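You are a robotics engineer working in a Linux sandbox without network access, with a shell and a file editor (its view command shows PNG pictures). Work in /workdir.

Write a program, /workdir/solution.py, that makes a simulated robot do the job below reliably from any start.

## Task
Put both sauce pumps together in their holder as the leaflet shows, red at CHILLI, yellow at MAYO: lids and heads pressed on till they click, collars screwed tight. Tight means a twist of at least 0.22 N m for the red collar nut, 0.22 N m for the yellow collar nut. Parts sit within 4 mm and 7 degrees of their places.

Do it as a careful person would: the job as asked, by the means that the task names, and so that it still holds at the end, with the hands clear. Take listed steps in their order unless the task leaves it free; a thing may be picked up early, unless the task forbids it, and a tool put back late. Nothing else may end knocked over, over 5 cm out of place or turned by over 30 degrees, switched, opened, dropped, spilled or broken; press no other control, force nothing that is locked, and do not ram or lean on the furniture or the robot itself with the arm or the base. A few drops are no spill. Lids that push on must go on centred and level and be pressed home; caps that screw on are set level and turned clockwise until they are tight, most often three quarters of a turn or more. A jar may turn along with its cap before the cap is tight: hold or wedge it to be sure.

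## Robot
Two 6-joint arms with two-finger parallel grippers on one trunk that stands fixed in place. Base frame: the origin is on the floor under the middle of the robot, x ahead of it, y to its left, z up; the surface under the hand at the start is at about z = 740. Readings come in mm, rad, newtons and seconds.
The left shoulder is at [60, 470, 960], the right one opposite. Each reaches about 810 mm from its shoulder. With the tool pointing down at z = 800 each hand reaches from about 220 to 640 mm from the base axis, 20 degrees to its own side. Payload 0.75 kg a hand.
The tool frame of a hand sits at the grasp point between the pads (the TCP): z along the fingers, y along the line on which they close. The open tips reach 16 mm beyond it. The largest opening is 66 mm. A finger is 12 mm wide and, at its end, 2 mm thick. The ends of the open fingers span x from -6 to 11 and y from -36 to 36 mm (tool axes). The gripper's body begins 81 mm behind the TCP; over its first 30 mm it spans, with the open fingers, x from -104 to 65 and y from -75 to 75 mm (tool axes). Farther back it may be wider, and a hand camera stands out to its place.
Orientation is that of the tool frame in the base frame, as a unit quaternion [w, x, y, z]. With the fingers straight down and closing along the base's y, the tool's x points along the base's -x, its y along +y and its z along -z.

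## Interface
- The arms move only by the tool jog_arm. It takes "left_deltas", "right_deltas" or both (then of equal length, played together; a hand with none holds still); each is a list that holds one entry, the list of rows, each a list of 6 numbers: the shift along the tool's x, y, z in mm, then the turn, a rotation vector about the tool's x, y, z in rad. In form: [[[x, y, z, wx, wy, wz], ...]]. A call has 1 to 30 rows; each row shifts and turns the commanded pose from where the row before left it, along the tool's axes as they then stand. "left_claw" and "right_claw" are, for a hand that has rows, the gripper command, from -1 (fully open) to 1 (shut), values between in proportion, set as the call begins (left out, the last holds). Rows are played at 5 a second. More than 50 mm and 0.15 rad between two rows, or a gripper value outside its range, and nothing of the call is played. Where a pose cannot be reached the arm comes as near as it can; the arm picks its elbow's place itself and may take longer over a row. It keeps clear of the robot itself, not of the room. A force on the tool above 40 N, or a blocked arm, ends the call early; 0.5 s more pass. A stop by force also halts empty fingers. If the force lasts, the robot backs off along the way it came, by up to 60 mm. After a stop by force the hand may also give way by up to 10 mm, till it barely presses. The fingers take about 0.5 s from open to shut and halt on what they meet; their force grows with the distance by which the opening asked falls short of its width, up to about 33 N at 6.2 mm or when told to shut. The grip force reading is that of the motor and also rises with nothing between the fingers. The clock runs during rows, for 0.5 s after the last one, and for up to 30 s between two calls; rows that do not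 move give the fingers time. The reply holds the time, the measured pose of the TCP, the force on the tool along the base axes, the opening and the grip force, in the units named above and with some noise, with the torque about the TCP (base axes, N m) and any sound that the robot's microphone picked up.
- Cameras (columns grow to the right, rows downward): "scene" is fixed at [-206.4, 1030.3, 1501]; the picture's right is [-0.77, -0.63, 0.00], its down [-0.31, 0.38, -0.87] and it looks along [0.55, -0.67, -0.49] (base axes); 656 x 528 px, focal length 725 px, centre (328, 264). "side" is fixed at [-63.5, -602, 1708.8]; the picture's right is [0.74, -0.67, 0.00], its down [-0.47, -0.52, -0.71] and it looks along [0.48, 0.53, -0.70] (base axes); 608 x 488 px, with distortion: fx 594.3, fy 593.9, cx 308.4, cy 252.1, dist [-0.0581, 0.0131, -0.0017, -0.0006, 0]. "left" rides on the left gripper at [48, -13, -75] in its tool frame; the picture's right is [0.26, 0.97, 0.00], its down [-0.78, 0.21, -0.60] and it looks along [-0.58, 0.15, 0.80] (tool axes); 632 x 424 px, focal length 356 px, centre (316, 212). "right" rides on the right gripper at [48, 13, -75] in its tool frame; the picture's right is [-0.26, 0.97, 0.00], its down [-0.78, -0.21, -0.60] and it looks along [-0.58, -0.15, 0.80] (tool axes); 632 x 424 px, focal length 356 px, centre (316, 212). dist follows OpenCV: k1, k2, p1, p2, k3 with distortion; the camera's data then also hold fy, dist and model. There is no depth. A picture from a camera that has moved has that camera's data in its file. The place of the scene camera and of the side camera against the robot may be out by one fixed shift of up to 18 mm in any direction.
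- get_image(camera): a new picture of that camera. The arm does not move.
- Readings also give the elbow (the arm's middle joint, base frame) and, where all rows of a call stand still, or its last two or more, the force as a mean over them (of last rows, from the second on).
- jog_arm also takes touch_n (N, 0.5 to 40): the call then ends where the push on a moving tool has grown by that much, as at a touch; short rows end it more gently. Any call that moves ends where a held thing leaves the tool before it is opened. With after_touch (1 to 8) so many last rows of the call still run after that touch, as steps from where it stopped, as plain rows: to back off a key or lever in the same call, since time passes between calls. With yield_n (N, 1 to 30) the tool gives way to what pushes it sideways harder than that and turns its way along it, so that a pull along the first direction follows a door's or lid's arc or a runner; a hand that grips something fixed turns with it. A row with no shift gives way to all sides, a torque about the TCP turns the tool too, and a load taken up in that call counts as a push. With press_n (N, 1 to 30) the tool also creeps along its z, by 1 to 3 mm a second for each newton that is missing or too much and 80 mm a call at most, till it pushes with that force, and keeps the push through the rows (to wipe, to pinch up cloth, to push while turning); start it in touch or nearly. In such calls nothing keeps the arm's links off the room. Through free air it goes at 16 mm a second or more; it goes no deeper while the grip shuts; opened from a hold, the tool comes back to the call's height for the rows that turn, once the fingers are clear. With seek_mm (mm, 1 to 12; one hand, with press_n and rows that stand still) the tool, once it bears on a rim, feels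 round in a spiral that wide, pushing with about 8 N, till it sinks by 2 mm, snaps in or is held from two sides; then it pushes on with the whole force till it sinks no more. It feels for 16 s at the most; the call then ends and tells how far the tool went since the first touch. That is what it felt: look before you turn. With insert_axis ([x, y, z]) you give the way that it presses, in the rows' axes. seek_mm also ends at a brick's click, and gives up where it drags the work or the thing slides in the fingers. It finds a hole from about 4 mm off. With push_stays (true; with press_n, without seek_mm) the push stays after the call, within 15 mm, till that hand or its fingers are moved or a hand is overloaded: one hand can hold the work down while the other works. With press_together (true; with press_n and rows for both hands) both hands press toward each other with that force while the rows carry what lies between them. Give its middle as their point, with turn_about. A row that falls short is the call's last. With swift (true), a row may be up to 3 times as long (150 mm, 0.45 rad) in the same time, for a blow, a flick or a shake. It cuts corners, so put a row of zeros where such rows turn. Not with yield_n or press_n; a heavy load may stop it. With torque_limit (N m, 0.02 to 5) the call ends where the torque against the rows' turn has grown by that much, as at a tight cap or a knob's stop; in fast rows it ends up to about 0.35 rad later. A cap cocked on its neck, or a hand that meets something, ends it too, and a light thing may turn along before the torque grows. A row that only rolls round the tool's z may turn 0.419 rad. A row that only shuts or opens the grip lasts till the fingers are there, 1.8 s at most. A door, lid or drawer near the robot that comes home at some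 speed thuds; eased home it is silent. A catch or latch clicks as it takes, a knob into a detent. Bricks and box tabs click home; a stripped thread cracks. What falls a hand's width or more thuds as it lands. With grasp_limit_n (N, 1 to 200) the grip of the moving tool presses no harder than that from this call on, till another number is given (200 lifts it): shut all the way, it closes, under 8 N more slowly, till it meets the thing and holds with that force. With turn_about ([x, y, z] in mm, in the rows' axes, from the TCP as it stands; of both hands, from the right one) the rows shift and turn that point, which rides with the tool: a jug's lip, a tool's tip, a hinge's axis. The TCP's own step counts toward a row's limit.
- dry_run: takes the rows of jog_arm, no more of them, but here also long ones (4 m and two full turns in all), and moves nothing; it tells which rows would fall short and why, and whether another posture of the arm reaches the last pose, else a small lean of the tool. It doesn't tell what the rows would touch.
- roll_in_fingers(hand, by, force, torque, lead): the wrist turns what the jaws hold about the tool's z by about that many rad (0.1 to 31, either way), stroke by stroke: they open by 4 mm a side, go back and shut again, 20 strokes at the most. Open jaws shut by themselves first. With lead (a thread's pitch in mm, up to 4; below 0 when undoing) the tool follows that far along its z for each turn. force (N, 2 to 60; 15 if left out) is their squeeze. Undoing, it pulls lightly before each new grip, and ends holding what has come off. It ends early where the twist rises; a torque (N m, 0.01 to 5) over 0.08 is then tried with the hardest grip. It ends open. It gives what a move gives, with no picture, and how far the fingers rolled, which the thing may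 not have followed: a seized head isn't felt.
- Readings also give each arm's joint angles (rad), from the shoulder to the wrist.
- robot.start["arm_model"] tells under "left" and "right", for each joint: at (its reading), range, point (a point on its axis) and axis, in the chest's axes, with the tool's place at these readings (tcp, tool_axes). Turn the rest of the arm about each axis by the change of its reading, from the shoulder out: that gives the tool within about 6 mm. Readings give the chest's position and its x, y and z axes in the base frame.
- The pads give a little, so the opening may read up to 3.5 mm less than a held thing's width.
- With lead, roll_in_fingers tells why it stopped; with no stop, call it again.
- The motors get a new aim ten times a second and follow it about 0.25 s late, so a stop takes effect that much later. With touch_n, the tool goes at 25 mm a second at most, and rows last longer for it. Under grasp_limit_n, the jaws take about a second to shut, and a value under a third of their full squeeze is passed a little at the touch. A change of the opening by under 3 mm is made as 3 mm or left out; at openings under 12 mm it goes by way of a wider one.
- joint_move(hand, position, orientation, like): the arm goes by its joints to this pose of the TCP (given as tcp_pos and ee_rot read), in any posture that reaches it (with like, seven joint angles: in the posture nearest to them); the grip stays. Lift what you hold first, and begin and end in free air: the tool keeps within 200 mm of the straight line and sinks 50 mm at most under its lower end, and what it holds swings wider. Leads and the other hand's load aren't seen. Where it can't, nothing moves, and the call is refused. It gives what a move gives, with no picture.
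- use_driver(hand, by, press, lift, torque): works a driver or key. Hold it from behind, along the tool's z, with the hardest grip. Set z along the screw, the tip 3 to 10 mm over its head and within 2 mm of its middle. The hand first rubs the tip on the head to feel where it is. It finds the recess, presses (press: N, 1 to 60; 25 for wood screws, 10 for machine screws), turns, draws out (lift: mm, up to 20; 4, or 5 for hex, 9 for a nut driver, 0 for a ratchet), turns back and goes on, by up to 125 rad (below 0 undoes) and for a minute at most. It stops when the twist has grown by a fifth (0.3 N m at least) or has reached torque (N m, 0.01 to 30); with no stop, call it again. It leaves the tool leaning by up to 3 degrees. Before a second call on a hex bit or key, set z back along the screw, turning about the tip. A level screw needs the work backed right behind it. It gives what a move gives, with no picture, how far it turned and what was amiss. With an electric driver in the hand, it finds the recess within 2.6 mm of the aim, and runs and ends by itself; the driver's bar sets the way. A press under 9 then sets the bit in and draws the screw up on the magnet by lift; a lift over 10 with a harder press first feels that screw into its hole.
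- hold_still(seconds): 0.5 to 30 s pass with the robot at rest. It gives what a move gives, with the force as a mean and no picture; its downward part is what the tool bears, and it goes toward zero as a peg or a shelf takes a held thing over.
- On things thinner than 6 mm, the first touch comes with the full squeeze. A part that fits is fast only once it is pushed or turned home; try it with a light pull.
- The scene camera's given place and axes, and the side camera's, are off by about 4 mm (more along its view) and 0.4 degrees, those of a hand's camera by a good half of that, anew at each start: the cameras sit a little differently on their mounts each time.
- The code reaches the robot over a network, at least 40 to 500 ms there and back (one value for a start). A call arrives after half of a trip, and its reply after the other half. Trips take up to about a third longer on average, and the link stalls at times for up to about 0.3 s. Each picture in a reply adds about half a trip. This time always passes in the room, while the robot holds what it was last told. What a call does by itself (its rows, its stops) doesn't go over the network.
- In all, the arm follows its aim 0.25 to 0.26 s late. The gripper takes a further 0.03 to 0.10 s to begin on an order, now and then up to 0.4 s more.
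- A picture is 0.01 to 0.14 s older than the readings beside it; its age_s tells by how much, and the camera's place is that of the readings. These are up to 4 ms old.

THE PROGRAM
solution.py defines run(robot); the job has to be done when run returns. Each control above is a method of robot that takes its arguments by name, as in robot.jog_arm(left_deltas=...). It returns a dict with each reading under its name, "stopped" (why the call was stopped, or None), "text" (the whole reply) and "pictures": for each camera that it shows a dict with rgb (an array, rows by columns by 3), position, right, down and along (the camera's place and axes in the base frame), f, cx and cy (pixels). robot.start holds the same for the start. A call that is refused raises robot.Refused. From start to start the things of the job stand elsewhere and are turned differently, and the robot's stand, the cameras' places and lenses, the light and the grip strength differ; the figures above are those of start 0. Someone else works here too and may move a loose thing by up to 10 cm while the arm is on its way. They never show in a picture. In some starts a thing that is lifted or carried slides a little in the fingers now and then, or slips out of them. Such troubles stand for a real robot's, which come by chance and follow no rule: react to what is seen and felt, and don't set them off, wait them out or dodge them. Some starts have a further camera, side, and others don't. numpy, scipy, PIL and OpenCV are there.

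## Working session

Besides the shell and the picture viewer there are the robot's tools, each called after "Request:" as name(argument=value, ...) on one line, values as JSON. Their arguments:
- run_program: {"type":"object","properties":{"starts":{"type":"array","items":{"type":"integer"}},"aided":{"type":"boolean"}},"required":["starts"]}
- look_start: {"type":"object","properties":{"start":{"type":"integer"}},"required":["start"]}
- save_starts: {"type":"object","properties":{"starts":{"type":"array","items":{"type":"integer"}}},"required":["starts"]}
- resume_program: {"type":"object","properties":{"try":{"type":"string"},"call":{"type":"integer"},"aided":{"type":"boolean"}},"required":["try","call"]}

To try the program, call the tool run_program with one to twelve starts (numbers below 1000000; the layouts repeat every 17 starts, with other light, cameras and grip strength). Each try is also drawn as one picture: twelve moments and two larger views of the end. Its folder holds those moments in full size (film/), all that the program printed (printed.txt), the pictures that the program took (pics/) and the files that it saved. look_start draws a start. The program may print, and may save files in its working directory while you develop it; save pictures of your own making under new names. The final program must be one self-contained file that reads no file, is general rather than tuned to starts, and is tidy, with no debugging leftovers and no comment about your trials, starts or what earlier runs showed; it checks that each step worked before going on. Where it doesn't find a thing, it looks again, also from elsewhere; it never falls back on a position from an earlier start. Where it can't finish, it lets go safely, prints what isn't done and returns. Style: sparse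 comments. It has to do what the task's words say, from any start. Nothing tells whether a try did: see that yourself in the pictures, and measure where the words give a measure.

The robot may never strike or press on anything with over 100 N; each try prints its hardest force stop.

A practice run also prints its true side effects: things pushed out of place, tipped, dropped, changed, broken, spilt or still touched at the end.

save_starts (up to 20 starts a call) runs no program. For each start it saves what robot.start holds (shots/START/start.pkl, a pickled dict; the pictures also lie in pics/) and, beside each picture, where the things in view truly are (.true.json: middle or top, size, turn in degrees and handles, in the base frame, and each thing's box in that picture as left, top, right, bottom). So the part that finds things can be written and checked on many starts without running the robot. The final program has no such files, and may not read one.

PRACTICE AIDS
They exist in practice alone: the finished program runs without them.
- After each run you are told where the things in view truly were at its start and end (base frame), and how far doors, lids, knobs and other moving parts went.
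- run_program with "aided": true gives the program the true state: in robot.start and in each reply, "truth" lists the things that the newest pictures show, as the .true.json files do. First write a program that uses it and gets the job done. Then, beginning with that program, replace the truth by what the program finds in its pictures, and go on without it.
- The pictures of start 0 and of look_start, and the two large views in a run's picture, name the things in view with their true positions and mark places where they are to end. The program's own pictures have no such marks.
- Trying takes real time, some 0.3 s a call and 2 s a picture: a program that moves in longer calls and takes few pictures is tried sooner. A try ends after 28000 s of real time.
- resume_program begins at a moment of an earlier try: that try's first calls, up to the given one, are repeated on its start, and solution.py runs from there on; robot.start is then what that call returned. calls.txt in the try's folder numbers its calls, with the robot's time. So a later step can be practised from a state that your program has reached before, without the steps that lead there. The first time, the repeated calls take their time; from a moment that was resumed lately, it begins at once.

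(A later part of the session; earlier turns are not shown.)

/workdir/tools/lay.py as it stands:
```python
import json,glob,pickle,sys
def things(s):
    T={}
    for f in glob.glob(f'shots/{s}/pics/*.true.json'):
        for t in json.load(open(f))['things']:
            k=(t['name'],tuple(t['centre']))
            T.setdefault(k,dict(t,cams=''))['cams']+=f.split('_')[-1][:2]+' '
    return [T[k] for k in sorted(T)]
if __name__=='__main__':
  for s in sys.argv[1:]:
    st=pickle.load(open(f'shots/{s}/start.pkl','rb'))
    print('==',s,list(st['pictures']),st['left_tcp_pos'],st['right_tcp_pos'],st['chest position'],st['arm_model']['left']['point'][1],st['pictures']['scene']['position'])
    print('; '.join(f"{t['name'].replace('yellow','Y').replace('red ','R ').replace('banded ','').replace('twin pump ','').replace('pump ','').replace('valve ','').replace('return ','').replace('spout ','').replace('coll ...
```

```bash
cd /workdir && cat src/f_find.py src/g_plan.py
```

```text
# ---------------------------------------------------------------- finding things

WOOD = np.array([0.2, 0.35])
PROBES = 100
# Large things are known by their footprint, at the heights where all views from above show their colour.
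FOOTPRINT_HEIGHTS = {"leaflet": (2, 4), "holder": (53, 55), "jar": (66, 86)}
LYING_TILTS = {"barrel": (86, 78, 98), "spring": (90,), "plunger": (94,)}


def balance_colours(arm, views):
    table = grid(np.arange(260, 400, 10), np.arange(-450, 450, 10), [TABLE])
    shades = np.log(np.concatenate([sample(v.rgb, v.project(table))[v.shows(table)] for v in views if v.arm is arm]) + 6.0)
    shades = shades[shades[:, 0] <= max(np.log(245), np.quantile(shades[:, 0], 0.1))]
    arm.cast = np.median(shades[:, :2] - shades[:, 1:], 0) - WOOD


def table_spots(pitch):
    xs = np.arange(230, 820, pitch)
    return grid(xs, np.arange(-640, 640, pitch), [TABLE]).reshape(len(xs), -1, 3)


def floor_height(P, things):
    height = np.full(P.shape[:-1], TABLE)
    for tray in (t for t in things if t.kind == "tray"):
        height[(np.abs(unapply(tray.T, P)[..., :2]) < tray.shape.high[:2]).all(-1)] = TABLE + TRAY_FLOOR
    return height


@functools.cache
def probes(kind):
    """Points in the coloured part of a thing, and points just outside it."""
    shape = SHAPES[kind]
    margin = min(3 + 0.15 * shape.reach, 14)
    low, high = shape.low - 2 * margin, shape.high + 2 * margin
    low[2], high[2] = FOOTPRINT_HEIGHTS.get(kind, (low[2], high[2]))
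    P = np.random.default_rng(0).uniform(low, high, (20000, 3))
    distance = shape.distance(P * [1, 1, 0] + 2 * Z if kind in FOOTPRINT_HEIGHTS else P)
    if kind == "jar":
        distance = norm(P[:, :2]) - 15
    return P[distance < 0][:PROBES], P[np.abs(distance - 1.1 * margin) < 0.9 * margin][:PROBES]


def rests(kind):
    """The ways a thing may rest on a floor: each a height of its middle, its turns and how loosely it keeps to them."""
    shape = SHAPES[kind]
    turns = {"leaflet": range(-12, 13, 2), "holder": range(0, 180, 6), "head": range(0, 360, 15)}
    if kind != "barrel":
        yield shape.middle[2], yaws(turns.get(kind, [0])), STANDING
    if kind == "ball":
        yield shape.middle[2] + 8, yaws([0]), STANDING + 3 * np.r_[Z, 0 * Z]
    for tilt in LYING_TILTS.get(kind, ()):
        yield 0.9 * shape.high[0], yaws(range(0, 360, 15)) @ rot(tilt * DEG * Y), LOOSE


def best_views(views, thing, count=7):
    worth = {v: v.shows(apply(thing.place, thing.shape.hull)).mean() / norm(v.eye - thing.middle) for v in views}
    return sorted((v for v in views if worth[v] > 0), key=worth.get, reverse=True)[:count]


def resting_spread(thing):
    if thing.kind == "ball":
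        return STANDING + 2 * np.r_[Z, 0 * Z]
    return STANDING if abs(thing.axis[2]) > 0.97 else LOOSE * [0.6, 0.6, 0.2, 0.3, 0.3, 0.6]


def match(thing, spread, views, others, about=None):
    """Fits a roughly placed thing; returns how well it is borne out, from 0 to 1."""
    for scale in (1, 0.5):
        align(thing, scale * thing.freedoms(np.minimum(spread, [99] * 3 + [14 / thing.shape.reach] * 3), about), views, others)
    share, points = fit({thing: spread}, views, others, (5, 3, 2), slack=(0.7, 0.1 * DEG))[thing]
    for view in views:
        view.update(np.zeros(6))
    return share * points / (points + 15)


def room(thing, P):
    return thing.shape.distance(unapply(thing.place, P))


class Search:
    """Looks for one more thing in the pixels that the known things leave unexplained."""

    def __init__(self, views, known, kind, colour):
        self.views, self.known, self.kind, self.colour = views, known, kind, colour
        cue = "glitter" if kind in ("ball", "spring") else colour
        self.evidence = [cv2.merge([v.tints[cue] * free, free]) for v in views for free in [v.uncovered(known)]]

    def filled(self, P):
        """How far the views agree that the colour is at each point; a jar shows it on the wall before its axis."""
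        cells = np.rint(P.reshape(-1, 3) / 2)
        _, first, back = np.unique(cells @ [1, 1e4, 1e8], return_index=True, return_inverse=True)
        cells, votes = 2 * cells[first], np.zeros((len(first), 2))
        for view, evidence in zip(self.views, self.evidence):
            shown = cells + 40 * unit((view.eye - cells) * [1, 1, 0]) if self.kind == "jar" else cells
            weight = (350 / np.maximum(norm(cells - view.eye), 300)) ** 2
            votes += sample(evidence, view.project(shown), cv2.INTER_NEAREST) * weight[:, None]
        return ((votes[:, 0] / 255 + 0.1) / (votes[:, 1] + 0.4))[back].reshape(P.shape[:-1]) ** 2

    def scores(self, centres, turns, count):
        inside, outside = probes(self.kind)
        P = (np.r_[inside[:count], outside[:count]] - inside.mean(0)) @ np.swapaxes(turns, -1, -2)
        filled = self.filled(centres[..., None, :] + P)
        return filled[..., :count].mean(-1) - 0.95 * filled[..., count:].mean(-1)

    def tray_guesses(self):
        spots = table_spots(4)
        blue = (self.filled(spots + TRAY_RIM * Z) > 0.06) & (floor_height(spots, self.known) == TABLE)
        patches = ndimage.label(ndimage.binary_opening(ndimage.binary_closing(blue, iterations=3), iterations=2))[0]
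        if patches.any():
            patch = spots[patches == np.bincount(patches[patches > 0]).argmax()]
            R = rot(wrap(4 * cv2.minAreaRect(patch[:, :2].astype(np.float32))[2] * DEG) / 4 * Z)
            low, high = np.quantile(patch @ R, [0.005, 0.995], 0)
            for aside in (0, -10, 10):
                yield 1, pose(R @ [low[0] + SHAPES["tray"].high[0], (low[1] + high[1]) / 2 + aside, TABLE], R), STANDING

    def guesses(self):
        shape, inside, found = SHAPES[self.kind], probes(self.kind)[0], []
        core = inside.mean(0)
        spots = table_spots(8 if shape.reach > 65 else 4).reshape(-1, 3)
        spots[:, 2] = floor_height(spots, self.known)
        for height, turns, spread in rests(self.kind):
            centres = spots + (height + (turns[0] @ (core - shape.middle))[2]) * Z
            likely = self.filled(centres[:, None] + (inside[:5] - core if self.kind in ("lid", "nut") else 0)).mean(1)
            centres = centres[np.argsort(-likely)[:np.clip((likely > 0.2).sum(), 1, max(400, 6 * int(shape.reach)))]]
            rough = self.scores(centres[:, None], turns, 14)
            i, j = np.unravel_index(np.argsort(-rough, None)[:400], rough.shape)
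            found += zip(self.scores(centres[i], turns[j], PROBES), centres[i], turns[j], itertools.repeat(spread))
        tried, marks = [], shape.hull if self.kind == "head" else shape.hull * Z
        for score, centre, R, spread in sorted(found, key=lambda f: -f[0]):
            T = pose(centre - R @ core, R)
            if all(norm(apply(T, marks) - other).max() > 12 for other in tried):
                tried.append(apply(T, marks))
                yield score, T, spread

    def best(self):
        """The guess that its colour and edges bear out best, if any."""
        found = [(0.05, None)]
        guesses = self.tray_guesses() if self.kind == "tray" else itertools.islice(self.guesses(), 10)
        if self.kind == "barrel":
            guesses = [(0.7, t.T @ pose(SOCKET), STANDING) for t in self.known if t.kind == "tray"] + list(guesses)
        for score, T, spread in guesses:
            if 0.72 * score > max(f[0] for f in found):
                thing = Thing(self.kind, self.colour, T)
                share = match(thing, spread, best_views(self.views, thing), self.known)
                if all(room(other, apply(thing.T, probes(self.kind)[0])).mean() > 2 for other in self.known):
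                    found.append((score * share, thing))
                    thing.note = found
        return max(found, key=lambda f: f[0])[1]


def label_evidence(T, views, others):
    """How well the two labels show where they would be with the holder at this pose."""
    seen = [[0.25]]
    for colour, x in WELLS.items():
        P = apply(T, grid(x + np.arange(-24, 25, 8), [-60], [22, 28, 34]))
        for view in views:
            if unit(unapply(T, view.eye) + 60 * Y)[1] < -0.15:
                seen.append(sample(view.tints[colour], view.project(P))[view.unhidden(P, others)] / 255)
    return np.concatenate(seen).mean()


def recognise(arms, views):
    """Calibrates the arms and finds the things, the large ones first."""
    information = calibrate(arms, views)
    for arm in arms:
        balance_colours(arm, views)
    things = []
    for group in ([("tray", "blue")] * 2 + [("leaflet", "grey"), ("holder", "grey")],
                  itertools.product(("jar", "lid", "nut", "head", "plunger"), WELLS),
                  itertools.product(("barrel", "spring", "ball"), ("grey", "grey"))):
        for kind, colour in group:
            thing = Search(views, things, kind, colour).best()
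            things += [thing] if thing else []
        spreads = {t: STANDING if t.axis[2] > 0.99 and t.kind != "head" else LOOSE / 3 for t in things}
        fit(spreads, views, reaches=(8, 6, 4, 3, 2), slack=(0.25, 0.05 * DEG), belief=(arms, information / 3))
        for view in views:
            view.update(np.zeros(6))
    for holder in (t for t in things if t.kind == "holder"):
        others = [t for t in things if t is not holder]
        holder.T = max(holder.T, holder.T @ pose(R=rot(np.pi * Z)), key=lambda T: label_evidence(T, views, others))
    return things


# ---------------------------------------------------------------- planning grips, routes and viewpoints

# Where each part may be gripped: the height on it, its width there, and how far along the tool's z the pads meet it.
GRIPS = {"jar": [(100, 3.1, 4)], "lid": [(23, 37.7, 10)], "ball": [(7, 12.2, 13)], "nut": [(14, 49.3, 10)],
         "barrel": [(125, 37.4, 11), (100, 28.4, 11), (75, 28.4, 11)], "spring": [(40, 20.1, 12.5), (24, 20.1, 12.5)],
         "plunger": [(66, 10.5, 14), (52, 10.5, 14), (35, 10.5, 14)], "head": [(14, 32.3, 10)]}
PAD_X, JAR_WALL = 3.5, 40.3
Grip = collections.namedtuple("Grip", "T width opening cost")


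def hand_spheres():
    """Spheres that fill the shut hand: x, y, z, radius, and the way each moves as the jaws open."""
    spheres = []
    for z, side in itertools.product((16, 12, 7, 1, -6, -15, -26, -38, -52, -66), (-1, 1)):
        x0, x1, y0, y1 = (np.interp(-z, -FINGER[:, 0], column) for column in FINGER.T[1:])
        r = (y1 - y0) / 2
        spheres.append(grid(np.linspace(x0 + r, x1 - r, 3), [side * (y0 + r)], [z], [r], [side]))
    for box in HAND_BODY:
        r = (box.high - box.low).min() / 2
        axes = [np.linspace(a + r, b - r, int(np.ceil((b - a - 2 * r) / (1.5 * r))) + 1) for a, b in zip(box.low, box.high)]
        spheres.append(grid(*axes, [1.3 * r], [0]))
    return np.concatenate(spheres)


SPHERES = hand_spheres()


def turns_about(point, rotations):
    return np.array([turned(pose(), R, point) for R in rotations])


SPINS = turns_about(0 * Z, yaws(range(0, 360, 10)))


@functools.cache
def symmetries(kind):
    """The turns in a part's own frame that leave it as it is."""
    tips = {"ball": range(-60, 61, 12), "spring": (0, 180)}.get(kind, [0])
    tips = turns_about(SHAPES[kind].middle * Z, [rot(tip * DEG * Y) for tip in tips])
    return SPINS[:1] if kind == "head" else (SPINS[:, None] @ tips).reshape(-1, 4, 4)


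@functools.cache
def grips(kind):
    """All ways to hold a part, as poses of the tool in the part's frame."""
    leans = [0] if kind == "ball" else range(-136, 137, 8) if kind in LYING_TILTS else range(-72, 73, 8)
    walls = (-JAR_WALL, JAR_WALL) if kind == "jar" else [0]
    bearings = (45, 65, 90, 115, 135, 225, 245, 270, 295, 315) if kind == "head" else [0]
    found = []
    for (height, width, pad), lean, wall, yaw, spare in itertools.product(GRIPS[kind], leans, walls, bearings, (22, 11)):
        R = hand_turn(yaw * DEG, lean * DEG, yaw * DEG)
        cost = 11 / spare + 0.2 * (lean < 0) + abs(wall) * (lean / 300) ** 2 + (GRIPS[kind][0][0] - height) / 40
        found.append((pose([0, wall, height] - R @ [PAD_X, 0, pad], R), width, min(width + spare, OPEN), cost))
    return Grip(*map(np.array, zip(*found)))


def way_out(poses):
    """Upward, as far as the fingers can slide that way past what lies between them."""
    return unit(Z - poses[..., 2:3, 1] * poses[..., :3, 1])


class Scene:
    def __init__(self, arms):
        self.arms, self.things = arms, []

    def all(self, kind):
        return [t for t in self.things if t.kind == kind]

    def home(self, arm):
        return pose((330, 480 * arm.side, 1040), hand_turn())

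    def obstacles(self, arm, ignore=()):
        return [t for t in self.things if t.hand is not arm and t not in ignore] + [Thing("trunk", "grey", pose())]

    def limbs(self, arm, claimed=True):
        """An arm as obstacles, with the places that its hand is about to go to."""
        elbow, wrist, _ = arm.links(arm.q)
        return ([Thing("hand", "grey", T) for T in [arm.tool] + claimed * arm.claim]
                + [Thing("forearm", "grey", pose(elbow, swing(Z, wrist - elbow)))])

    def gaps(self, P, radii, obstacles, horizon):
        """The free room round each sphere, up to the horizon."""
        wall = min([t.T[0, 3] + t.shape.high[0] - 10 for t in self.all("leaflet")], default=np.inf)
        radii = np.broadcast_to(radii, P.shape[:-1])
        gap = np.minimum(np.minimum(P[..., 2] - TABLE, wall - P[..., 0]) - radii, horizon)
        coordinates = np.moveaxis(P, -1, 0).astype(np.float32, order="C")
        low, high = coordinates - (radii + horizon), coordinates + (radii + horizon)
        for thing in obstacles:
            extra = 12 if thing.kind in ("hand", "forearm") else 0
            hull = apply(thing.place, thing.shape.hull)
            near = ((high > hull.min(0)[:, None, None] - extra) & (low < hull.max(0)[:, None, None] + extra)).all(0)
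            if near.any():
                gap[near] = np.minimum(gap[near], room(thing, P[near]) - radii[near] - extra)
        return gap

    def hand_gaps(self, arm, poses, opening, obstacles, horizon, load=None):
        local = SPHERES[:, :3] + np.multiply.outer(np.broadcast_to(opening, len(poses)) / 2, SPHERES[:, 4:] * Y)
        radii = SPHERES[:, 3]
        if load is not None:
            local = np.concatenate([local, np.broadcast_to(load, (len(poses), *load.shape))], 1)
            radii = np.r_[radii, np.zeros(len(load))]
        return self.gaps(local @ np.swapaxes(poses[:, :3, :3], 1, 2) + poses[:, None, :3, 3], radii, obstacles, horizon)

    def rate(self, arm, poses, opening, rise, obstacles):
        """The cost of coming down to each pose from a height, by joint limits, lean and room."""
        opening, up = np.broadcast_to(opening, poses.shape[:-2]), way_out(poses)
        cost = np.maximum(arm.strain(shifted(poses, -3 * up)), arm.strain(shifted(poses, np.array(rise)[..., None] * up)) / 2)
        lean = np.arccos(np.clip(-poses[..., 2, 2], -1, 1)) / (45 * DEG)
        cost += lean ** 2 + lean ** 4 / 4 + np.where(up[..., 2] > 0.8, 12 * (1 - up[..., 2]), np.inf)
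        for height in [h for h in (0, 15, 45, 90) if h <= np.max(rise)]:
            possible = np.isfinite(cost)
            gaps = self.hand_gaps(arm, shifted(poses, height * up)[possible], opening[possible], obstacles, 9)
            tight = np.where(gaps > 0.5, ((9 - gaps) / 6) ** 3, np.inf)
            cost[possible] += (tight.max(1) + 0.1 * tight.sum(1)) / (2 if height else 1)
        return cost

    def rate_grips(self, arm, part, grip, T):
        """Tool poses and their costs, for each grip and each turn, with the part resting at this pose."""
        poses = T @ symmetries(part.kind) @ grip.T[..., None, :, :]
        obstacles = self.obstacles(arm, [part]) + [Thing(part.kind, part.colour, T)]
        return poses, self.rate(arm, poses, np.array(grip.opening)[..., None], 60, obstacles)

    def rate_fitting(self, arm, part, grip, pump):
        """The same for letting go of the part in the pump; a head is best set on with its spout already right."""
        seat = pump.seat(part.kind)
        turns = SPINS if part.kind != "ball" else symmetries("ball")
        poses = shifted(seat, UNFASTENED.get(part.kind, 0) * Z) @ turns @ grip.T[..., None, :, :]
        guide, lead, _ = ENTRIES[part.kind][0]
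        rise = pump.mouth(guide)[2] - lead - seat[2, 3] + HOVER
        if part.kind in DROPPED_IN:
            tips = finger_sections(0, 1)[:2].reshape(-1, 3)
            lowest = (poses[..., 2, :3] @ tips.T).min(-1) + poses[..., 2, 3]
            drop = pump.mouth(guide)[2] + 2.5 - lowest
            poses, rise = shifted(poses, drop[..., None] * Z), rise - drop
        cost = self.rate(arm, poses, np.array(grip.opening)[..., None], np.maximum(rise, 45), self.obstacles(arm, [part]))
        return poses, cost + (part.kind == "head") * 0.4 * np.sqrt(np.abs(1 - turns[:, 0, 0]))

    def spare_places(self, part):
        """Poses of the part on a free spot of the table between the arms: standing, or lying in various directions."""
        spots = grid([290, 320, 350], np.arange(-120, 121, 20), [TABLE + 20])
        free = np.min([room(t, spots) for t in self.things if t is not part], 0)
        spot = spots[(np.minimum(free, part.shape.reach + 60) - 0.2 * np.abs(spots[:, 1])).argmax()]
        turns = [] if part.kind == "barrel" else list(yaws(range(0, 360, 45 if part.kind == "head" else 360)))
        if part.kind == "barrel" or part.kind in LYING_TILTS and abs(part.axis[2]) < 0.5:
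            turns += list(yaws(range(0, 360, 30)) @ rot(LYING_TILTS[part.kind][0] * DEG * Y))
        for R in turns:
            yield pose(np.r_[(spot - R @ part.shape.middle)[:2], TABLE - (part.shape.hull @ R[2]).min()], R)

    def plan_transfer(self, part, pump):
        """The arm and grip to take the part with, and where to set it down first if that is easier than one move."""
        grip = grips(part.kind)
        taking = np.array([self.rate_grips(arm, part, grip, part.T)[1].min(1) for arm in self.arms]) + grip.cost
        fitting = np.array([self.rate_fitting(arm, part, grip, pump)[1].min(1) for arm in self.arms])
        plans = [(taking + fitting, None)]
        if part.kind != "ball" and plans[0][0].min() > taking.min() + fitting.min() + 2:
            for place in self.spare_places(part):
                there = np.array([self.rate_grips(arm, part, grip, place)[1].min(1) for arm in self.arms]) / 3
                plans.append((taking + there + (there + fitting).min() + 1.5, place))
        cost, place = min(plans, key=lambda plan: plan[0].min())
        if not np.isfinite(cost.min()):
            raise Trouble(f"no grip brings the {part} to its place")
        arm, best = np.unravel_index(cost.argmin(), cost.shape)
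        return self.arms[arm], Grip(*(column[best] for column in grip)), place

    def plan_stroke(self, part, angle):
        """The arm, grip and first pose for turning a part about its axis, and how much of the angle one stroke does."""
        grip, steps = grips(part.kind), np.arange(min(int(abs(angle) / (10 * DEG)), 17) + 2)
        poses = turned(part.T, swing(part.axis, Z), part.at(14)) @ SPINS @ grip.T[:, None]
        cost = np.array([self.rate(arm, poses, grip.opening[:, None], 50, self.obstacles(arm, [part]))
                         for arm in self.arms]) + 3 * grip.cost[:, None]
        arcs = (np.arange(len(symmetries(part.kind)))[:, None] + steps * (1 if angle > 0 else -1)) % len(SPINS)
        cost = np.maximum.accumulate(cost[..., arcs], -1)[..., 1:] + 0.3 * steps[-1] / steps[1:]
        arm, best, start, length = np.unravel_index(cost.argmin(), cost.shape)
        if not np.isfinite(cost.min()):
            raise Trouble(f"no hand has room to turn the {part}")
        angle = np.sign(angle) * min(abs(angle), (length + 1) * 10 * DEG)
        return self.arms[arm], Grip(*(column[best] for column in grip)), poses[best, start], angle

    def route(self, arm, goal, opening):
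        """Stops on a free way to the goal, from a few raised and drawn-in copies of both ends."""
        ends = np.array([arm.tool, goal])
        detours = np.array([shifted(T, up * Z - back * unit((T[:3, 3] - arm.shoulder) * [1, 1, 0]))
                            for T in ends for up, back in grid([0, 50, 120, 200], [0, 70, 150])[1:]] + [self.home(arm)])
        stops = np.concatenate([ends, detours[np.isfinite(arm.strain(detours))]])
        obstacles = self.obstacles(arm) + self.limbs(arm.other)
        load = apply(arm.held.T, np.concatenate([apply(T, s.skin) for s, T in arm.held.shape.solids])) if arm.held else None
        free = self.hand_gaps(arm, stops, opening, obstacles, 25, load).min(1)
        least = min(6, free[:2].min() - 1.5)
        stops = stops[free > least]
        q = arm.inverse(stops) * [500, 450, 350, 150, 200, 80]
        lengths, checked = norm(q[:, None] - q) + 60, set()
        while True:
            total, previous = dijkstra(lengths, indices=1, return_predecessors=True)
            if not np.isfinite(total[0]):
                raise Trouble(f"the {arm.name} arm finds no free way")
            way = [0]
            while way[-1] != 1:
                way.append(previous[way[-1]])
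            legs = set(itertools.pairwise(way)) - checked
            if not legs:
                return stops[way[1:]]
            for i, j in legs:
                free = self.hand_gaps(arm, arm.sweep(stops[i], stops[j]), opening, obstacles, 25, load).min(1)
                lengths[j, i] += ((25 - free) ** 2).sum() if free.min() > least else np.inf
            checked |= legs

    def viewpoints(self, arm, point, distance, elevation, views=(), ignore=()):
        """Tool poses that show a point in the gap between the fingers, best first, from other sides than the given views."""
        mount = arm.mount[:3, 3]
        sight = unit(24 * Z - mount)
        around, down, roll, far = grid(np.arange(0, 360, 15) * DEG, np.minimum(elevation + np.array([0, 12, 26]), 90) * DEG,
                                       np.arange(0, 360, 30) * DEG, distance * np.array([1, 1.25, 1.6])).T
        R = Rotation.from_euler("ZYZ", np.c_[around, np.pi / 2 + down, roll]).as_matrix() @ swing(sight, Z)
        poses, along = np.tile(pose(), (len(R), 1, 1)), R @ sight
        poses[:, :3, :3], poses[:, :3, 3] = R, point - far[:, None] * along - R @ mount
        cost = arm.strain(poses) + 2 * far / distance + down / (30 * DEG) + 0.15 * norm(arm.inverse(poses) - arm.q)
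        for view in views:
            cost += 4 * (along @ unit(point - view.eye)) ** 2
        best = np.argsort(cost)[:min(400, np.isfinite(cost).sum())]
        free = self.hand_gaps(arm, poses[best], OPEN, self.obstacles(arm) + self.limbs(arm.other), 40).min(1)
        steps = np.linspace(0.2, 0.8, 12)
        line = point - (far[:, None] * along)[best, None] * steps[:, None]
        hidden = -self.gaps(line, 20 * (1 - steps), self.obstacles(arm, ignore) + self.limbs(arm.other, False), 0).min(1)
        cost = cost[best] + np.where(free > 20, (40 - free) / 20, np.inf) + hidden / 8
        return poses[best[np.argsort(cost)[:np.isfinite(cost).sum()]]]
```

```bash
cd /workdir && cat src/h_job.py exp/dbg.py exp/x.py tools/bore.py tools/dev.py
```

```text
# ---------------------------------------------------------------- the job

# Where the left hand takes its first pictures (x, y, yaw, lean, bearing of the lean); the right hand mirrors them.
SURVEY = [(300, 500, -75, 0, 0), (500, 540, -75, 30, 30), (560, 560, -90, 10, 120), (580, 500, -60, 40, -90),
          (420, 20, -120, 20, -30), (280, 100, -15, 0, 0), (440, 100, 45, 0, 0), (540, 260, 75, 20, -60),
          (520, 300, 15, 10, 150), (280, 400, -15, 10, -120), (330, 480, 60, 0, 0)]
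HELD = np.array([8, 1, 8, 1.5 * DEG, 8 * DEG, 1.5 * DEG])
SEEN = 0.27
PITCH, TIGHT = 3.0, 0.42


class Job(Scene):
    def __init__(self, robot):
        left, right = Arm(robot, "left"), Arm(robot, "right")
        left.other, right.other = right, left
        super().__init__([left, right])
        self.pumps = []

    def travel(self, arm, goal):
        width = None if arm.held else OPEN
        for stop in self.route(arm, goal, width or arm.width):
            arm.move(*arm.sweep(arm.tool, stop), pace=40, width=width)

    def park(self, arm):
        if separation(arm.tool, self.home(arm)) > 25:
            self.travel(arm, self.home(arm))

    def survey(self):
        views = []
        for arm in self.arms:
            self.park(arm.other)
            for x, y, yaw, lean, toward in SURVEY:
                self.travel(arm, pose((x, arm.side * y, 1000), hand_turn(arm.side * yaw * DEG, lean * DEG, arm.side * toward * DEG)))
                views.append(arm.look())
        return views

    def look_at(self, arm, point, distance, elevation, views=(), ignore=()):
        for goal in self.viewpoints(arm, point, distance, elevation, views, ignore)[:30:10]:
            with contextlib.suppress(Trouble):
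                self.travel(arm, goal)
                return [*views, arm.look()]
        return list(views)

    def nearest_arm(self, point):
        return min(self.arms, key=lambda arm: norm(point - arm.shoulder))

    def confirm(self, thing, spread, views):
        """Refits a thing where it is thought to be, if the views bear it out."""
        before = thing.T
        seen = match(thing, spread, views, self.things) > SEEN
        if not seen:
            thing.T = before
        return seen

    def locate(self, part):
        """Looks closely at a part; where it is missing, searches for it nearby and then all over the table."""
        views, others = [], [t for t in self.things if t is not part]
        for attempt in range(6):
            arm, close = self.nearest_arm(part.middle), []
            self.park(arm.other)
            for distance in (300, 170, 170):
                close = self.look_at(arm, part.middle, distance + part.shape.reach, 45 * DEG, close, [part])
            if self.confirm(part, resting_spread(part), close):
                fit({t: STANDING / 3 for t in self.all("tray")}, close, self.things)
                part.sure = True
                return
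            views += close + (self.survey() if attempt == 1 else [])
            if attempt and part.kind == "ball":
                others.append(Thing(part.kind, part.colour, part.T))
            part.T = (Search(views, others, part.kind, part.colour).best() or part).T
        raise Trouble(f"the {part} is nowhere to be seen")

    def choose(self, arm, poses, costs, inertia=0.1):
        """The cheapest pose, with a charge for turning the hand."""
        costs = costs + inertia * norm(rotvec(poses[:, :3, :3] @ arm.tool[:3, :3].T))
        if not np.isfinite(costs.min()):
            raise Trouble(f"the {arm.name} hand has no room there")
        return poses[costs.argmin()]

    def close_on(self, arm, goal, grip):
        up = way_out(goal)
        arm.move(shifted(goal, 22 * up), pace=15, width=grip.opening)
        arm.settle(shifted(goal, 22 * up), across=1.2, depth=3, tries=5)
        arm.move(goal, pace=8)
        arm.settle(goal, across=1.2, depth=1.2, tries=4)
        arm.wait(4, width=0)
        if not -2 < arm.width - grip.width < 5:
            self.open_and_rise(arm, grip)
            raise Trouble(f"the {arm.name} hand missed its grip")

    def open_and_rise(self, arm, grip):
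        here = arm.tool
        if arm.held:
            arm.let_go()
        arm.wait(3, width=grip.opening)
        arm.move(shifted(here, 45 * way_out(here)), pace=12)
        arm.claim = []

    def take(self, arm, part, grip):
        self.park(arm.other)
        part.sure, goal = False, self.choose(arm, *self.rate_grips(arm, part, grip, part.T))
        for _ in range(3):
            self.travel(arm, shifted(goal, 55 * way_out(goal)))
            if not self.confirm(part, resting_spread(part), [arm.look()]):
                raise Trouble(f"the {part} is no longer where it was")
            goal = self.choose(arm, *self.rate_grips(arm, part, grip, part.T), inertia=4)
            if separation(shifted(goal, 55 * way_out(goal)), arm.tool) < 35:
                break
        self.close_on(arm, goal, grip)
        part.T, part.hand, part.grip, arm.held = inv(grip.T), arm, grip, part
        arm.move(shifted(goal, 60 * Z), pace=12)

    def inspect(self, arm, point, below, count=2):
        """Measures the held part against the things below it, with the cameras of both hands."""
        part, views = arm.held, [arm.look()]
        for _ in range(count):
            views = self.look_at(arm.other, point, 160 + part.shape.reach, 18 * DEG, views, [part, *below])
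        views += [] if count else [arm.other.look()]
        spread = {"jar": HELD * [1, 5, 1, 3, 1, 3], "ball": HELD * [0.5, 0.5, 0.5, 0.01, 0.01, 0.01]}.get(part.kind, HELD)
        pads, first, fits = np.array([PAD_X, 0, 10]), part.T, []
        for pivot in (0, -12, 12, -25, 25, -40, 40):
            part.T = turned(first, rot(pivot * DEG * Y), pads)
            fits.append((match(part, spread, views, self.things, pads), part.T))
            if fits[0][0] > 0.45:
                break
        share, part.T = max(fits, key=lambda f: f[0])
        if share < SEEN:
            part.T = first
        for thing in below:
            align(thing, thing.freedoms(SEATED), views, self.things)
        fit({part: spread, **{t: SEATED for t in below}}, views, self.things, slack=(1.2, 0.2 * DEG))
        if part.kind != "head":
            part.T = pose(part.T[:3, 3], swing(first[:3, 2], part.T[:3, 2]) @ first[:3, :3])

    def set_down(self, arm, place):
        part = arm.held
        for inertia in (0.1, 4):
            goal = self.choose(arm, *self.rate_grips(arm, part, part.grip._replace(T=inv(part.T)), place), inertia)
            self.travel(arm, shifted(goal, 30 * Z))
            if inertia < 1:
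                arm.claim = [goal]
                self.inspect(arm, part.middle, [], count=1)
                self.park(arm.other)
        point = apply(part.T, part.shape.middle)
        arm.move(shifted(goal, 5 * Z), pace=8)
        arm.settle(shifted(goal, 5 * Z), point, across=1.5, tries=4)
        arm.descend(shifted(goal, -1.5 * Z), point, give=2)
        self.open_and_rise(arm, part.grip)
        part.T, part.sure = place, place[2, 2] > 0.9

    def fitting(self, arm, pump, inertia=None):
        """Where the hand is to let go of its part; the nearest such pose if no inertia is given."""
        poses, costs = self.rate_fitting(arm, arm.held, arm.held.grip._replace(T=inv(arm.held.T)), pump)
        return self.choose(arm, poses, costs, inertia) if inertia else self.choose(arm, poses, 0)

    def hover(self, arm, pump):
        part, guide = arm.held, ENTRIES[arm.held.kind][0][0]
        goal = self.fitting(arm, pump, inertia=0.1)
        for _ in range(3):
            self.park(arm.other)
            self.travel(arm, shifted(goal, pump.mouth(guide) + HOVER * Z - (goal @ part.T)[:3, 3]))
            arm.claim = [goal]
            self.inspect(arm, (2 * pump.mouth(guide) + part.middle) / 3, pump.in_sight())
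            goal = self.fitting(arm, pump, inertia=4)
            if norm(offset(goal, arm.tool)[3:]) < 7 * DEG:
                return
        raise Trouble(f"the {part} does not keep still in the fingers")

    def feed(self, arm, pump, guide, lead, play):
        """Tries the part on an opening, lifting it between tries, till it sinks in."""
        for attempt in range(12):
            if attempt % 3 == 2:
                self.inspect(arm, pump.mouth(guide), pump.in_sight())
            goal, point = self.fitting(arm, pump), apply(arm.held.T, lead * Z)
            gate = shifted(goal, pump.mouth(guide) - apply(goal, point) + 0.15 * attempt * heading(2.4 * attempt))
            above = shifted(gate, 3.5 * Z)
            arm.move(above, pace=8)
            arm.settle(above, point, across=play, depth=1 + play)
            if arm.descend(shifted(gate, max(goal[2, 3] - gate[2, 3], -12) * Z), point) < 3:
                return
            arm.move(shifted(gate, 9 * Z), pace=8)
        raise Trouble(f"the {arm.held} does not go past the {guide}")

    def press(self, arm, most):
        """Pushes down harder and harder till it clicks."""
        start = arm.tool
        for force in range(6, most + 1, 3):
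            if not arm.clicked and arm.force[2] < 31:
                arm.follow([shifted(start, (arm.tool - start)[2, 3] * Z)], -force * Z)
        arm.follow([arm.tool])

    def insert(self, arm, pump):
        part, arm.clicked = arm.held, False
        self.hover(arm, pump)
        for entry in ENTRIES[part.kind]:
            self.feed(arm, pump, *entry)
        mouth = pump.mouth(ENTRIES[part.kind][-1][0])
        for _ in range(5):
            arm.descend(self.fitting(arm, pump), part.T[:3, 3])
            self.inspect(arm, mouth, pump.in_sight(), count=0)
            goal = self.fitting(arm, pump)
            height = -arm.miss(goal, part.T[:3, 3])[2]
            if height < 3:
                break
            arm.move(shifted(goal, (height + 3) * Z))
            arm.settle(shifted(goal, (height + 3) * Z), part.T[:3, 3], across=1, depth=2.5, tries=4)
        else:
            raise Trouble(f"the {part} sticks on its way down")
        if part.kind in ("lid", "head"):
            self.press(arm, 21)
        self.open_and_rise(arm, part.grip)

    def check_seat(self, arm, part, pump):
        """Returns how far the part stands above its seat."""
        seat, below = pump.seat(part.kind), [t for t in pump.in_sight() if t is not part]
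        if part.kind in ("ball", "spring"):
            self.park(arm.other)
            views = self.look_at(arm, pump.mouth("barrel"), 130, 90 * DEG, ignore=below)
        else:
            views = self.look_at(arm.other, part.at(part.shape.high[2] - 10), 160 + part.shape.reach, 18 * DEG, [arm.look()], [part, *below])
        if part.kind in DROPPED_IN:
            part.T = seat
        for thing in below:
            align(thing, thing.freedoms(SEATED), views, self.things)
        spread = np.array([3, 3, 3, 2 * DEG, 2 * DEG, 8 * DEG])
        seen = self.confirm(part, spread, views)
        fit({part: spread, **{t: SEATED for t in below}}, views, self.things, slack=(1.2, 0.2 * DEG))
        if part.kind in ("ball", "spring"):
            part.T = seat
        elif not seen or part.axis[2] < np.cos(6 * DEG):
            raise Trouble(f"the {part} does not sit in its place")
        return part.T[2, 3] - seat[2, 3]

    def stroke(self, part, angle):
        """Grips a seated part so that it can be turned by as much of the angle as may be; returns the arm and its poses."""
        arm, grip, goal, angle = self.plan_stroke(part, angle)
        self.park(arm.other)
        self.travel(arm, shifted(goal, 50 * Z))
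        before = part.at(14)
        self.confirm(part, SEATED, [arm.look()])
        goal = shifted(goal, part.at(14) - before)
        self.close_on(arm, goal, grip)
        turns = np.linspace(0, angle, int(abs(angle) / (5 * DEG)) + 2)
        return arm, grip, np.array([turned(goal, rot(turn * Z), part.at(14)) for turn in turns]), angle

    def screw(self, nut, turns):
        arm, grip, path, angle = self.stroke(nut, -2 * np.pi * turns)
        sink = PITCH * angle / (2 * np.pi) * Z
        path = shifted(path, np.linspace(0 * Z, sink, len(path)))
        for count in range(int(np.ceil(2 * np.pi * turns / -angle))):
            if count:
                arm.wait(3, width=OPEN)
                path = shifted(path, sink)
                arm.move(*path[::-1], pace=40)
                arm.settle(path[0], across=1.5, tries=3)
                arm.wait(3, width=0)
            arm.move(*path, pace=35, force=-3 * Z)
            arm.follow(path[-1:])
            nut.T = shifted(nut.T, sink)
        self.open_and_rise(arm, grip)
        return arm

    def tighten(self, nut):
        """Turns on while pressing the jar down and against the side of its well, so that it cannot turn along."""
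        arm, grip, path, _ = self.stroke(nut, -2 * np.pi)
        pads, twists = unapply(path[0], nut.at(14)), []
        for step, goal in enumerate(path[1:]):
            goal = shifted(goal, -arm.miss(goal, pads)[:3] * [0.7, 0.7, 1])
            wedge = np.clip(step - 2, 0, 12)
            arm.follow([goal], wedge * goal[:3, 1] - min(3 * wedge, 9) * Z)
            twists.append((arm.torque + np.cross(arm.tool[:3, 3] - apply(arm.tool, pads), arm.force) / 1000)[2])
            tight = wedge > 5 and min(twists[-2:]) - np.mean(twists[:3]) > TIGHT
            if tight:
                break
        arm.move(path[step + 1], pace=4)
        self.open_and_rise(arm, grip)
        return tight

    def fasten(self, arm, part, pump):
        height = self.check_seat(arm, part, pump)
        for _ in range(6):
            if part.kind == "nut":
                if height > 1.5:
                    arm = self.screw(part, min(height / PITCH, 3))
                elif self.tighten(part):
                    return
            elif part.kind in ("lid", "head") and not arm.clicked:
                raise Trouble(f"the {part} does not click")
            elif part.kind == "head":
                askew = rotvec(pump.seat("head")[:3, :3] @ part.T[:3, :3].T)[2]
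                if abs(askew) < 2.5 * DEG:
                    return
                arm, grip, path, angle = self.stroke(part, askew)
                arm.move(*path, pace=25)
                part.T = turned(part.T, rot(angle * Z), part.at(14))
                self.open_and_rise(arm, grip)
                arm.clicked = True
            elif height < 3.5:
                return
            else:
                break
            height = self.check_seat(arm, part, pump)
        raise Trouble(f"the {part} does not go home")

    def back_off(self):
        for arm in self.arms:
            arm.claim = []
            if arm.tool[2, 3] < 1000 and np.isfinite(arm.strain(shifted(arm.tool, 50 * Z))):
                arm.move(shifted(arm.tool, 50 * Z), pace=12)

    def install(self, part, pump):
        place = None
        for _ in range(8):
            try:
                if not part.hand:
                    if not part.sure:
                        self.locate(part)
                    part.sure = False
                    arm, grip, place = self.plan_transfer(part, pump)
                    self.take(arm, part, grip)
                arm = part.hand
                if place is not None:
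                    self.set_down(arm, place)
                    continue
                self.insert(arm, pump)
                self.fasten(arm, part, pump)
                pump.parts[part.kind] = part
                return
            except Trouble as trouble:
                print(f"{trouble}; trying again")
                self.back_off()
        raise Trouble(f"the {part} could not be fitted")

    def take_stock(self):
        for arm in self.arms:
            arm.resync()
        self.things = recognise(self.arms, self.survey())
        self.pumps = [Pump(colour, self.all("holder")[0]) for colour in WELLS]

    def left_to_do(self):
        return [(kind, pump) for kind in SEATS for pump in self.pumps if kind not in pump.parts]

    def assemble(self):
        for kind, pump in self.left_to_do():
            used = [p.parts.get(kind) for p in self.pumps]
            side = pump.mouth("holder")[1] - pump.holder.T[1, 3]
            parts = [t for t in self.all(kind) if t.colour in (pump.colour, "grey") and t not in used]
            self.install(max(parts, key=lambda t: side * t.middle[1]), pump)


def run(robot):
    job = Job(robot)
    try:
        job.take_stock()
        job.assemble()
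        print("Both pumps are assembled.")
    except Trouble as trouble:
        print(f"Not finished: {trouble}.")
    for arm in job.arms:
        job.park(arm)


# ======== debugging only
import pickle, sys, time, traceback, builtins, resource
np.set_printoptions(suppress=True,linewidth=200,precision=1)
LOG=open('log.txt','w',buffering=1);DEPTH=[0];STATE=dict(truth=None,t=0,n=0,pics=0,fits=0);CALLS=[]
def say(*a): builtins.print(f"{STATE['n']:4d} "+' '*DEPTH[0],*a,file=LOG)
def print(*a): builtins.print(*a);say('PRINT',*a)
def extra(r): return [t for t in r['text'].split('\n') if not t.startswith(('time','left_','right_','chest','left joints','right joints','stop'))]
def lean_of(a): return angle_between(a.tool[:3,2],-Z)/DEG
def truth_of(t):
    c=[x for x in STATE['truth'] or [] if x['name'].endswith(t.kind) and (t.colour not in WELLS or x['name'].startswith(t.colour))]
    if not c: return ''
    x=min(c,key=lambda x:norm(np.array(x['centre'])-t.middle));return f"truth d{np.array(x['centre'])-t.middle} y{x['yaw']:.0f} t{x['tilt']}"
_call=Arm.call
def call(self,control,**k):
    r=_call(self,control,**k);STATE.update(t=r['time'])
    if r.get('truth'): STATE['truth']=r['truth']
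    if extra(r) or r['stopped']: say('!!',self.name,control,r['stopped'],extra(r),self.tool[:3,3],self.width)
    CALLS.append(dict(n=STATE['n'],h=self.name,aim=self.inverse(self.aim),q=self.q,F=self.force,M=self.torque,t=r['time'],w=self.width,way=self.way,trim=self.trim.copy(),by=[f.name for f in traceback.extract_stack()[-9:-2] if f.name!='g']))
    if STATE.get('verbose'): say('  >',self.tool[:3,3],self.force,self.torque*100,self.width,*[truth_of(t) for t in STATE['verbose']])
    return r
Arm.call=call
_look=Arm.look
def look(self):
    v=_look(self);v.n=STATE['n'];return v
Arm.look=look
def pack(v): return dict(n=v.n,h=v.arm.name,q=v.q,mount=v.mount,f=v.f,centre=v.centre,other_tool=v.other_tool,clear=cv2.imencode('.png',v.clear)[1])
def crop(v,ts,things,n=300):
    t=ts[0];u=v.project(apply(v.frame_of(t)@t.T,t.shape.hull));u=np.clip(u,0,[632,424]);c=(u.min(0)+u.max(0))/2;s=n/((u.max(0)-u.min(0)).max()*1.3+70)
    M=np.array([[-s,0,n/2+s*c[0]],[0,-s,n/2+s*c[1]]]);o=cv2.warpAffine((255*(v.rgb[...,::-1]/255)**.7).astype(np.uint8),M,(n,n),flags=cv2.INTER_CUBIC)
    for t,col in zip(ts,[(0,255,0)]+[(255,255,0)]*9):
        for x in v.outline(t,things,6)[1]: cv2.circle(o,tuple(np.rint((M[:,:2]@x+M[:,2])*16).astype(int)),11,col,-1,cv2.LINE_AA,4)
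    cv2.putText(o,str(v.n),(3,14),0,.5,(255,0,255),1);return o
def snapshot(tag,ts,views,before):
    J=STATE['job'];os.makedirs('dbg',exist_ok=True);name=f"dbg/{STATE['n']:04d}_{tag}_{ts[0].kind}"
    if views: cv2.imwrite(name+'.jpg',np.hstack([crop(v,ts,J.things) for v in views[:3]]))
    pickle.dump(dict(views=[pack(v) for v in views],errors=[a.errors for a in J.arms],cast=[a.cast for a in J.arms],ts=[J.things.index(t) for t in ts],before=before,
        things=[(t.kind,t.colour,t.T,t.hand and t.hand.name) for t in J.things],truth=STATE['truth']),open(name+'.pkl','wb'))
_fit,_match=fit,match
def fit(spreads,views,*a,**k):
    by=sys._getframe(1).f_code.co_name;r=_fit(spreads,views,*a,**k)
    if by not in('match','recognise'):
        B=STATE['before'];J=STATE['job']
        say('fit',' | '.join(f"{t.kind} {r[t][0]:.2f}/{r[t][1]:.0f} d{offset(t.T,B[J.things.index(t)])/[1,1,1,DEG,DEG,DEG]}" for t in spreads),'slack',*[v.slack[:3] for v in views]);snapshot(by,list(spreads),views,B)
        if STATE['truth']: say('   ',' | '.join(f"{t.kind} T{angle_between(t.axis,Z)/DEG:.0f} {truth_of(t)}" for t in spreads))
    return r
def match(t,spread,views,*a,**k):
    by=sys._getframe(1).f_code.co_name;b=t.T;r=_match(t,spread,views,*a,**k)
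    if by!='best':
        say(f'match {t} {r:.2f} d{offset(t.T,b)/[1,1,1,DEG,DEG,DEG]}',truth_of(t))
        if by=='confirm': snapshot(by,[t],views,STATE['before'])
    return r
def wrap_method(cls,name,after=None):
    f=getattr(cls,name)
    def g(self,*a,**k):
        if name=='install' and a[0].kind==globals().get('STOP_AT'): raise Trouble('stop')
        if name in('install','feed','fasten','insert','tighten'): save(self,name)
        if cls.__name__=='Job': STATE['job']=self;STATE['before']=[t.T for t in self.things]
        args=' '.join(x.name if isinstance(x,Arm) else str(x) for x in a if isinstance(x,(Arm,Thing,str,int,float)))
        if not after: say(name,args,f"[t={STATE['t']:.0f}]" if DEPTH[0]==0 else '')
        DEPTH[0]+=1;n=STATE['n']
        if name in VERBOSE:
            t=a[0] if isinstance(a[0],Thing) else a[0].held;STATE['verbose']=[x for x in self.things if t and x.colour==t.colour and x.kind in(t.kind,'lid')]
        try: r=f(self,*a,**k)
        finally:
            DEPTH[0]-=1
            if name in VERBOSE: STATE['verbose']=None
        if after: say(name,args,f"({STATE['n']-n})",after(self,a,k,r))
        return r
    setattr(cls,name,g)
VERBOSE=('tighten','press')
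for _n in 'install fasten locate take set_down insert feed press screw tighten survey back_off press_on'.split():
    if hasattr(Job,_n): wrap_method(Job,_n)
wrap_method(Job,'inspect',lambda s,a,k,r:f'lean {lean_of(a[0]):.0f}')
wrap_method(Job,'confirm',lambda s,a,k,r:r)
wrap_method(Job,'check_seat',lambda s,a,k,r:f'{r:.1f}')
wrap_method(Job,'stroke',lambda s,a,k,r:f'{r[0].name} {r[3]/DEG:.0f}')
wrap_method(Job,'close_on',lambda s,a,k,r:f'w {a[0].width} lean {lean_of(a[0]):.0f} miss {a[0].miss(a[1],10*Z)[:3]}')
wrap_method(Arm,'settle',lambda s,a,k,r:s.miss(a[0],a[1] if len(a)>1 else 16*Z)/[1,1,1,DEG,DEG,DEG])
wrap_method(Arm,'descend',lambda s,a,k,r:f'{s.miss(a[0],a[1])[:3]} F{s.force} '+(truth_of(s.held) if s.held else ''))
wrap_method(Search,'best',lambda s,a,k,r:f'{r} {r.middle} {np.round(sorted(-100*f[0] for f in r.note)[:3])}' if r else None)
def save(J,tag):
    os.makedirs('state',exist_ok=True)
    pickle.dump(dict(arms=[{k:v for k,v in vars(a).items() if k not in('other','held','robot')} for a in J.arms],
        things=[(t.kind,t.colour,t.T,t.sure,t.hand and t.hand.name,t.grip and tuple(t.grip)) for t in J.things],
        pumps=[{k:J.things.index(t) for k,t in p.parts.items()} for p in J.pumps]),open(f"state/{STATE['n']}_{tag}.pkl",'wb'))
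def restore(robot,path):
    D=pickle.load(open('/workdir/'+path,'rb'));robot.start=pickle.load(open('/workdir/shots/2/start.pkl','rb'));J=Job(robot);A={a.name:a for a in J.arms}
    for a,d in zip(J.arms,D['arms']): vars(a).update(d)
    for k,c,T,sure,h,g in D['things']:
        t=Thing(k,c,T);t.sure,t.hand,t.grip=sure,A.get(h),g and Grip(*g);J.things.append(t)
        if h: A[h].held=t
    J.pumps=[Pump(c,J.all('holder')[0]) for c in WELLS]
    for p,d in zip(J.pumps,D['pumps']): p.parts={k:J.things[i] for k,i in d.items()}
    STATE.update(n=int(path.split('/')[-1].split('_')[0]),job=J,before=[t.T for t in J.things]);return J
class Counted:
    def __init__(s,robot): s.real,s.start,s.Refused=robot,robot.start,robot.Refused
    def __getattr__(s,name):
        def f(**k):
            STATE['n']+=1;return getattr(s.real,name)(**k)
        return f
_run=run
def run(robot):
    robot=Counted(robot)
    if globals().get('RESUME') and _run.__name__=='run':
        J=restore(robot,RESUME);J.take_stock=lambda:None;globals()['Job']=lambda r:J
    try: _run(robot)
    except Exception as e: say(traceback.format_exc());builtins.print("CRASH",repr(e))
    finally:
        pickle.dump(CALLS,open('calls.pkl','wb'));say(f"END t={STATE['t']:.0f} cpu={time.process_time():.0f} mem={resource.getrusage(0).ru_maxrss//1024}")
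_bo=Job.back_off;TR=[0]
def back_off(self,*a):
    TR[0]+=1
    if TR[0]>2: raise SystemError('too many troubles')
    _bo(self,*a)
Job.back_off=back_off
import sys; sys.path.insert(0,'tools')
from dev import *
ims=[]
for f in [x for p in sys.argv[1:] for x in sorted(glob.glob(p))]:
    V,K,ts,D=load(f);b=[t for t in ts if t.kind=='barrel'][0]
    for v in V[-1:]:
        g=np.arange(-24,24,.2);P=b.at(71)+grid(g,g,[0]).reshape(len(g),len(g),3)
        o=(255*(sample(v.rgb,v.project(P),cv2.INTER_CUBIC)[...,::-1]/255)**.7).astype(np.uint8).copy()
        cv2.putText(o,f.split('start')[1].replace('/dbg/',' ')[:8]+' %.0f %.0f'%(angle_between(v.eye-b.at(129),Z)/DEG,norm(v.eye-b.at(129))),(3,14),0,.45,(255,0,255),1);ims.append(o)
ims+=[0*ims[0]]*(-len(ims)%7)
cv2.imwrite('view/a.png',np.vstack([np.hstack(ims[k:k+7]) for k in range(0,len(ims),7)]))
import sys,glob,pickle,time
sys.path.insert(0,'tools')
for _f in sorted(glob.glob('src/[a-z]_*.py')): exec(compile(open(_f).read(),_f,'exec'))
from mont import mont
from lay import things as lay_things
np.set_printoptions(suppress=True,linewidth=170,precision=2)
def truth_things(ts):
    out=[]
    for t in ts:
        k=t['name'].split()[-1];c=t['name'].split()[0];c=c if c in('red','yellow') else 'grey'
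        if t['tilt']>10 and k!='ball': continue
        R=rot(t['yaw']*DEG*Z);p=np.array(t['centre'])-R@SHAPES[k].middle
        p[2]=t['foot_top_z'][0] if k!='ball' else p[2]
        out.append(Thing(k,c,pose(p,R)))
    return out
def draw(v,things,s=1,mask=True):
    o=cv2.resize(v.rgb[...,::-1],None,fx=s,fy=s,interpolation=cv2.INTER_CUBIC)
    if mask: cv2.drawContours(o,[c*s for c in cv2.findContours(v.clear,cv2.RETR_LIST,cv2.CHAIN_APPROX_SIMPLE)[0]],-1,(255,0,255))
    for t in things:
        for u in v.outline(t,things)[1]: cv2.circle(o,tuple(np.rint(((u+.5)*s-.5)*16).astype(int)),10 if s<3 else 16,(0,255,0),-1,cv2.LINE_AA,4)
    return o
def crop(v,t,things,n=400):
    u=v.project(apply(v.frame_of(t)@t.T,t.shape.hull));c=(u.min(0)+u.max(0))/2;s=n/((u.max(0)-u.min(0)).max()*1.05+10)
    M=np.array([[-s,0,n/2+s*c[0]],[0,-s,n/2+s*c[1]]]);o=cv2.warpAffine(v.rgb[...,::-1].copy(),M,(n,n),flags=cv2.INTER_CUBIC)
    for x in v.outline(t,things,5)[1]: cv2.circle(o,tuple(np.rint((M[:,:2]@x+M[:,2])*16).astype(int)),14,(0,255,0),-1,cv2.LINE_AA,4)
    return o
def mkarms():
    A={'left':Kinematics((60,470,960)),'right':Kinematics((60,-470,960))}
    for n,a in A.items(): a.cast=np.zeros(2);a.name=n;a.held=None;a.width=66;a.claim=[];a.side=np.sign(a.shoulder[1]);a.other=A['left' if n=='right' else 'right']
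    return A
def canon(side,j):
    s=-1 if side=='left' else 1
    return np.array([s*j[0],j[1],j[3],s*j[4],j[5],s*j[6]])
def shots(run,cal=2):
    A=mkarms();(A['left'].errors,A['right'].errors),_=pickle.load(open(f'runs/cal{cal}.pkl','rb'))
    out=[]
    for s in pickle.load(open(f'runs/{run}/shots.pkl','rb')):
        v=View(s['im'],A[s['h']],s['q'],s['w']);v.truth=s['truth'];v.tag=s['tag'];out.append(v)
    return out
def tt(v,kind,near):
    T=[t for t in truth_things(v.truth) if t.kind not in('tray','leaflet')]
    return min((t for t in T if t.kind==kind),key=lambda t:norm(t.middle-near)),T
def survey_views(s,errors=None):
    A=mkarms();arms=list(A.values())
    if errors is not None: arms[0].errors,arms[1].errors=errors
    S=pickle.load(open(glob.glob(f'runs/*_start{s}/shots.pkl')[0],'rb'))[:20]
    return arms,[mkview(A,x) for x in S]
def mkview(A,x):
    a=A[x['h']];a.q,a.width,a.other.q,a.other.width=x['q'],x['w'],x['q2'],x.get('w2',66);return View(x['im'],a)
SC=np.r_[[DEG]*8,1,1,1,[DEG]*3]
def scene(s):
    e,c,T=pickle.load(open(f'runs/scene{s}.pkl','rb'))
    st=pickle.load(open('shots/2/start.pkl','rb'))
    class Rb: start=st
    L,R=Arm(Rb,'left'),Arm(Rb,'right');L.other,R.other=R,L;L.errors,R.errors=e;L.cast,R.cast=c
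    S=Scene([L,R]);S.things=[Thing(*t) for t in T]
    for a in S.arms: a.q=a.joints_for(S.home(a))
    return S
def load(path):
    D=pickle.load(open(path,'rb'));A=mkarms();d=path.split('dbg/')[0];V=[]
    for a,e,c in zip(A.values(),D['errors'],D['cast']): a.errors,a.cast=e,c
    K=[]
    for k,c,T,h in D['things']:
        t=Thing(k,c,T);K.append(t)
        if h: t.hand=A[h];A[h].held=t
    for p in D['views']:
        v=View.__new__(View);v.__dict__.update(p);v.arm=A[p['h']];v.arm.q=v.q;v.clear=cv2.imdecode(p['clear'],0);v.update(np.zeros(6))
        v.rgb=cv2.imread(picfile(d,p['n']))[...,::-1].copy();V.append(v)
    return V,K,[K[i] for i in D['ts']],D
def picfile(d,n):
    calls=[int(l.split()[0]) for l in open(d+'calls.txt') if 'get_image' in l]
    files=sorted((f for f in glob.glob(d+'pics/*.png') if '/000_' not in f),key=lambda f:int(f.split('/')[-1].split('_')[0]))
    return dict(zip(calls[::-1],files[::-1]))[n]
```

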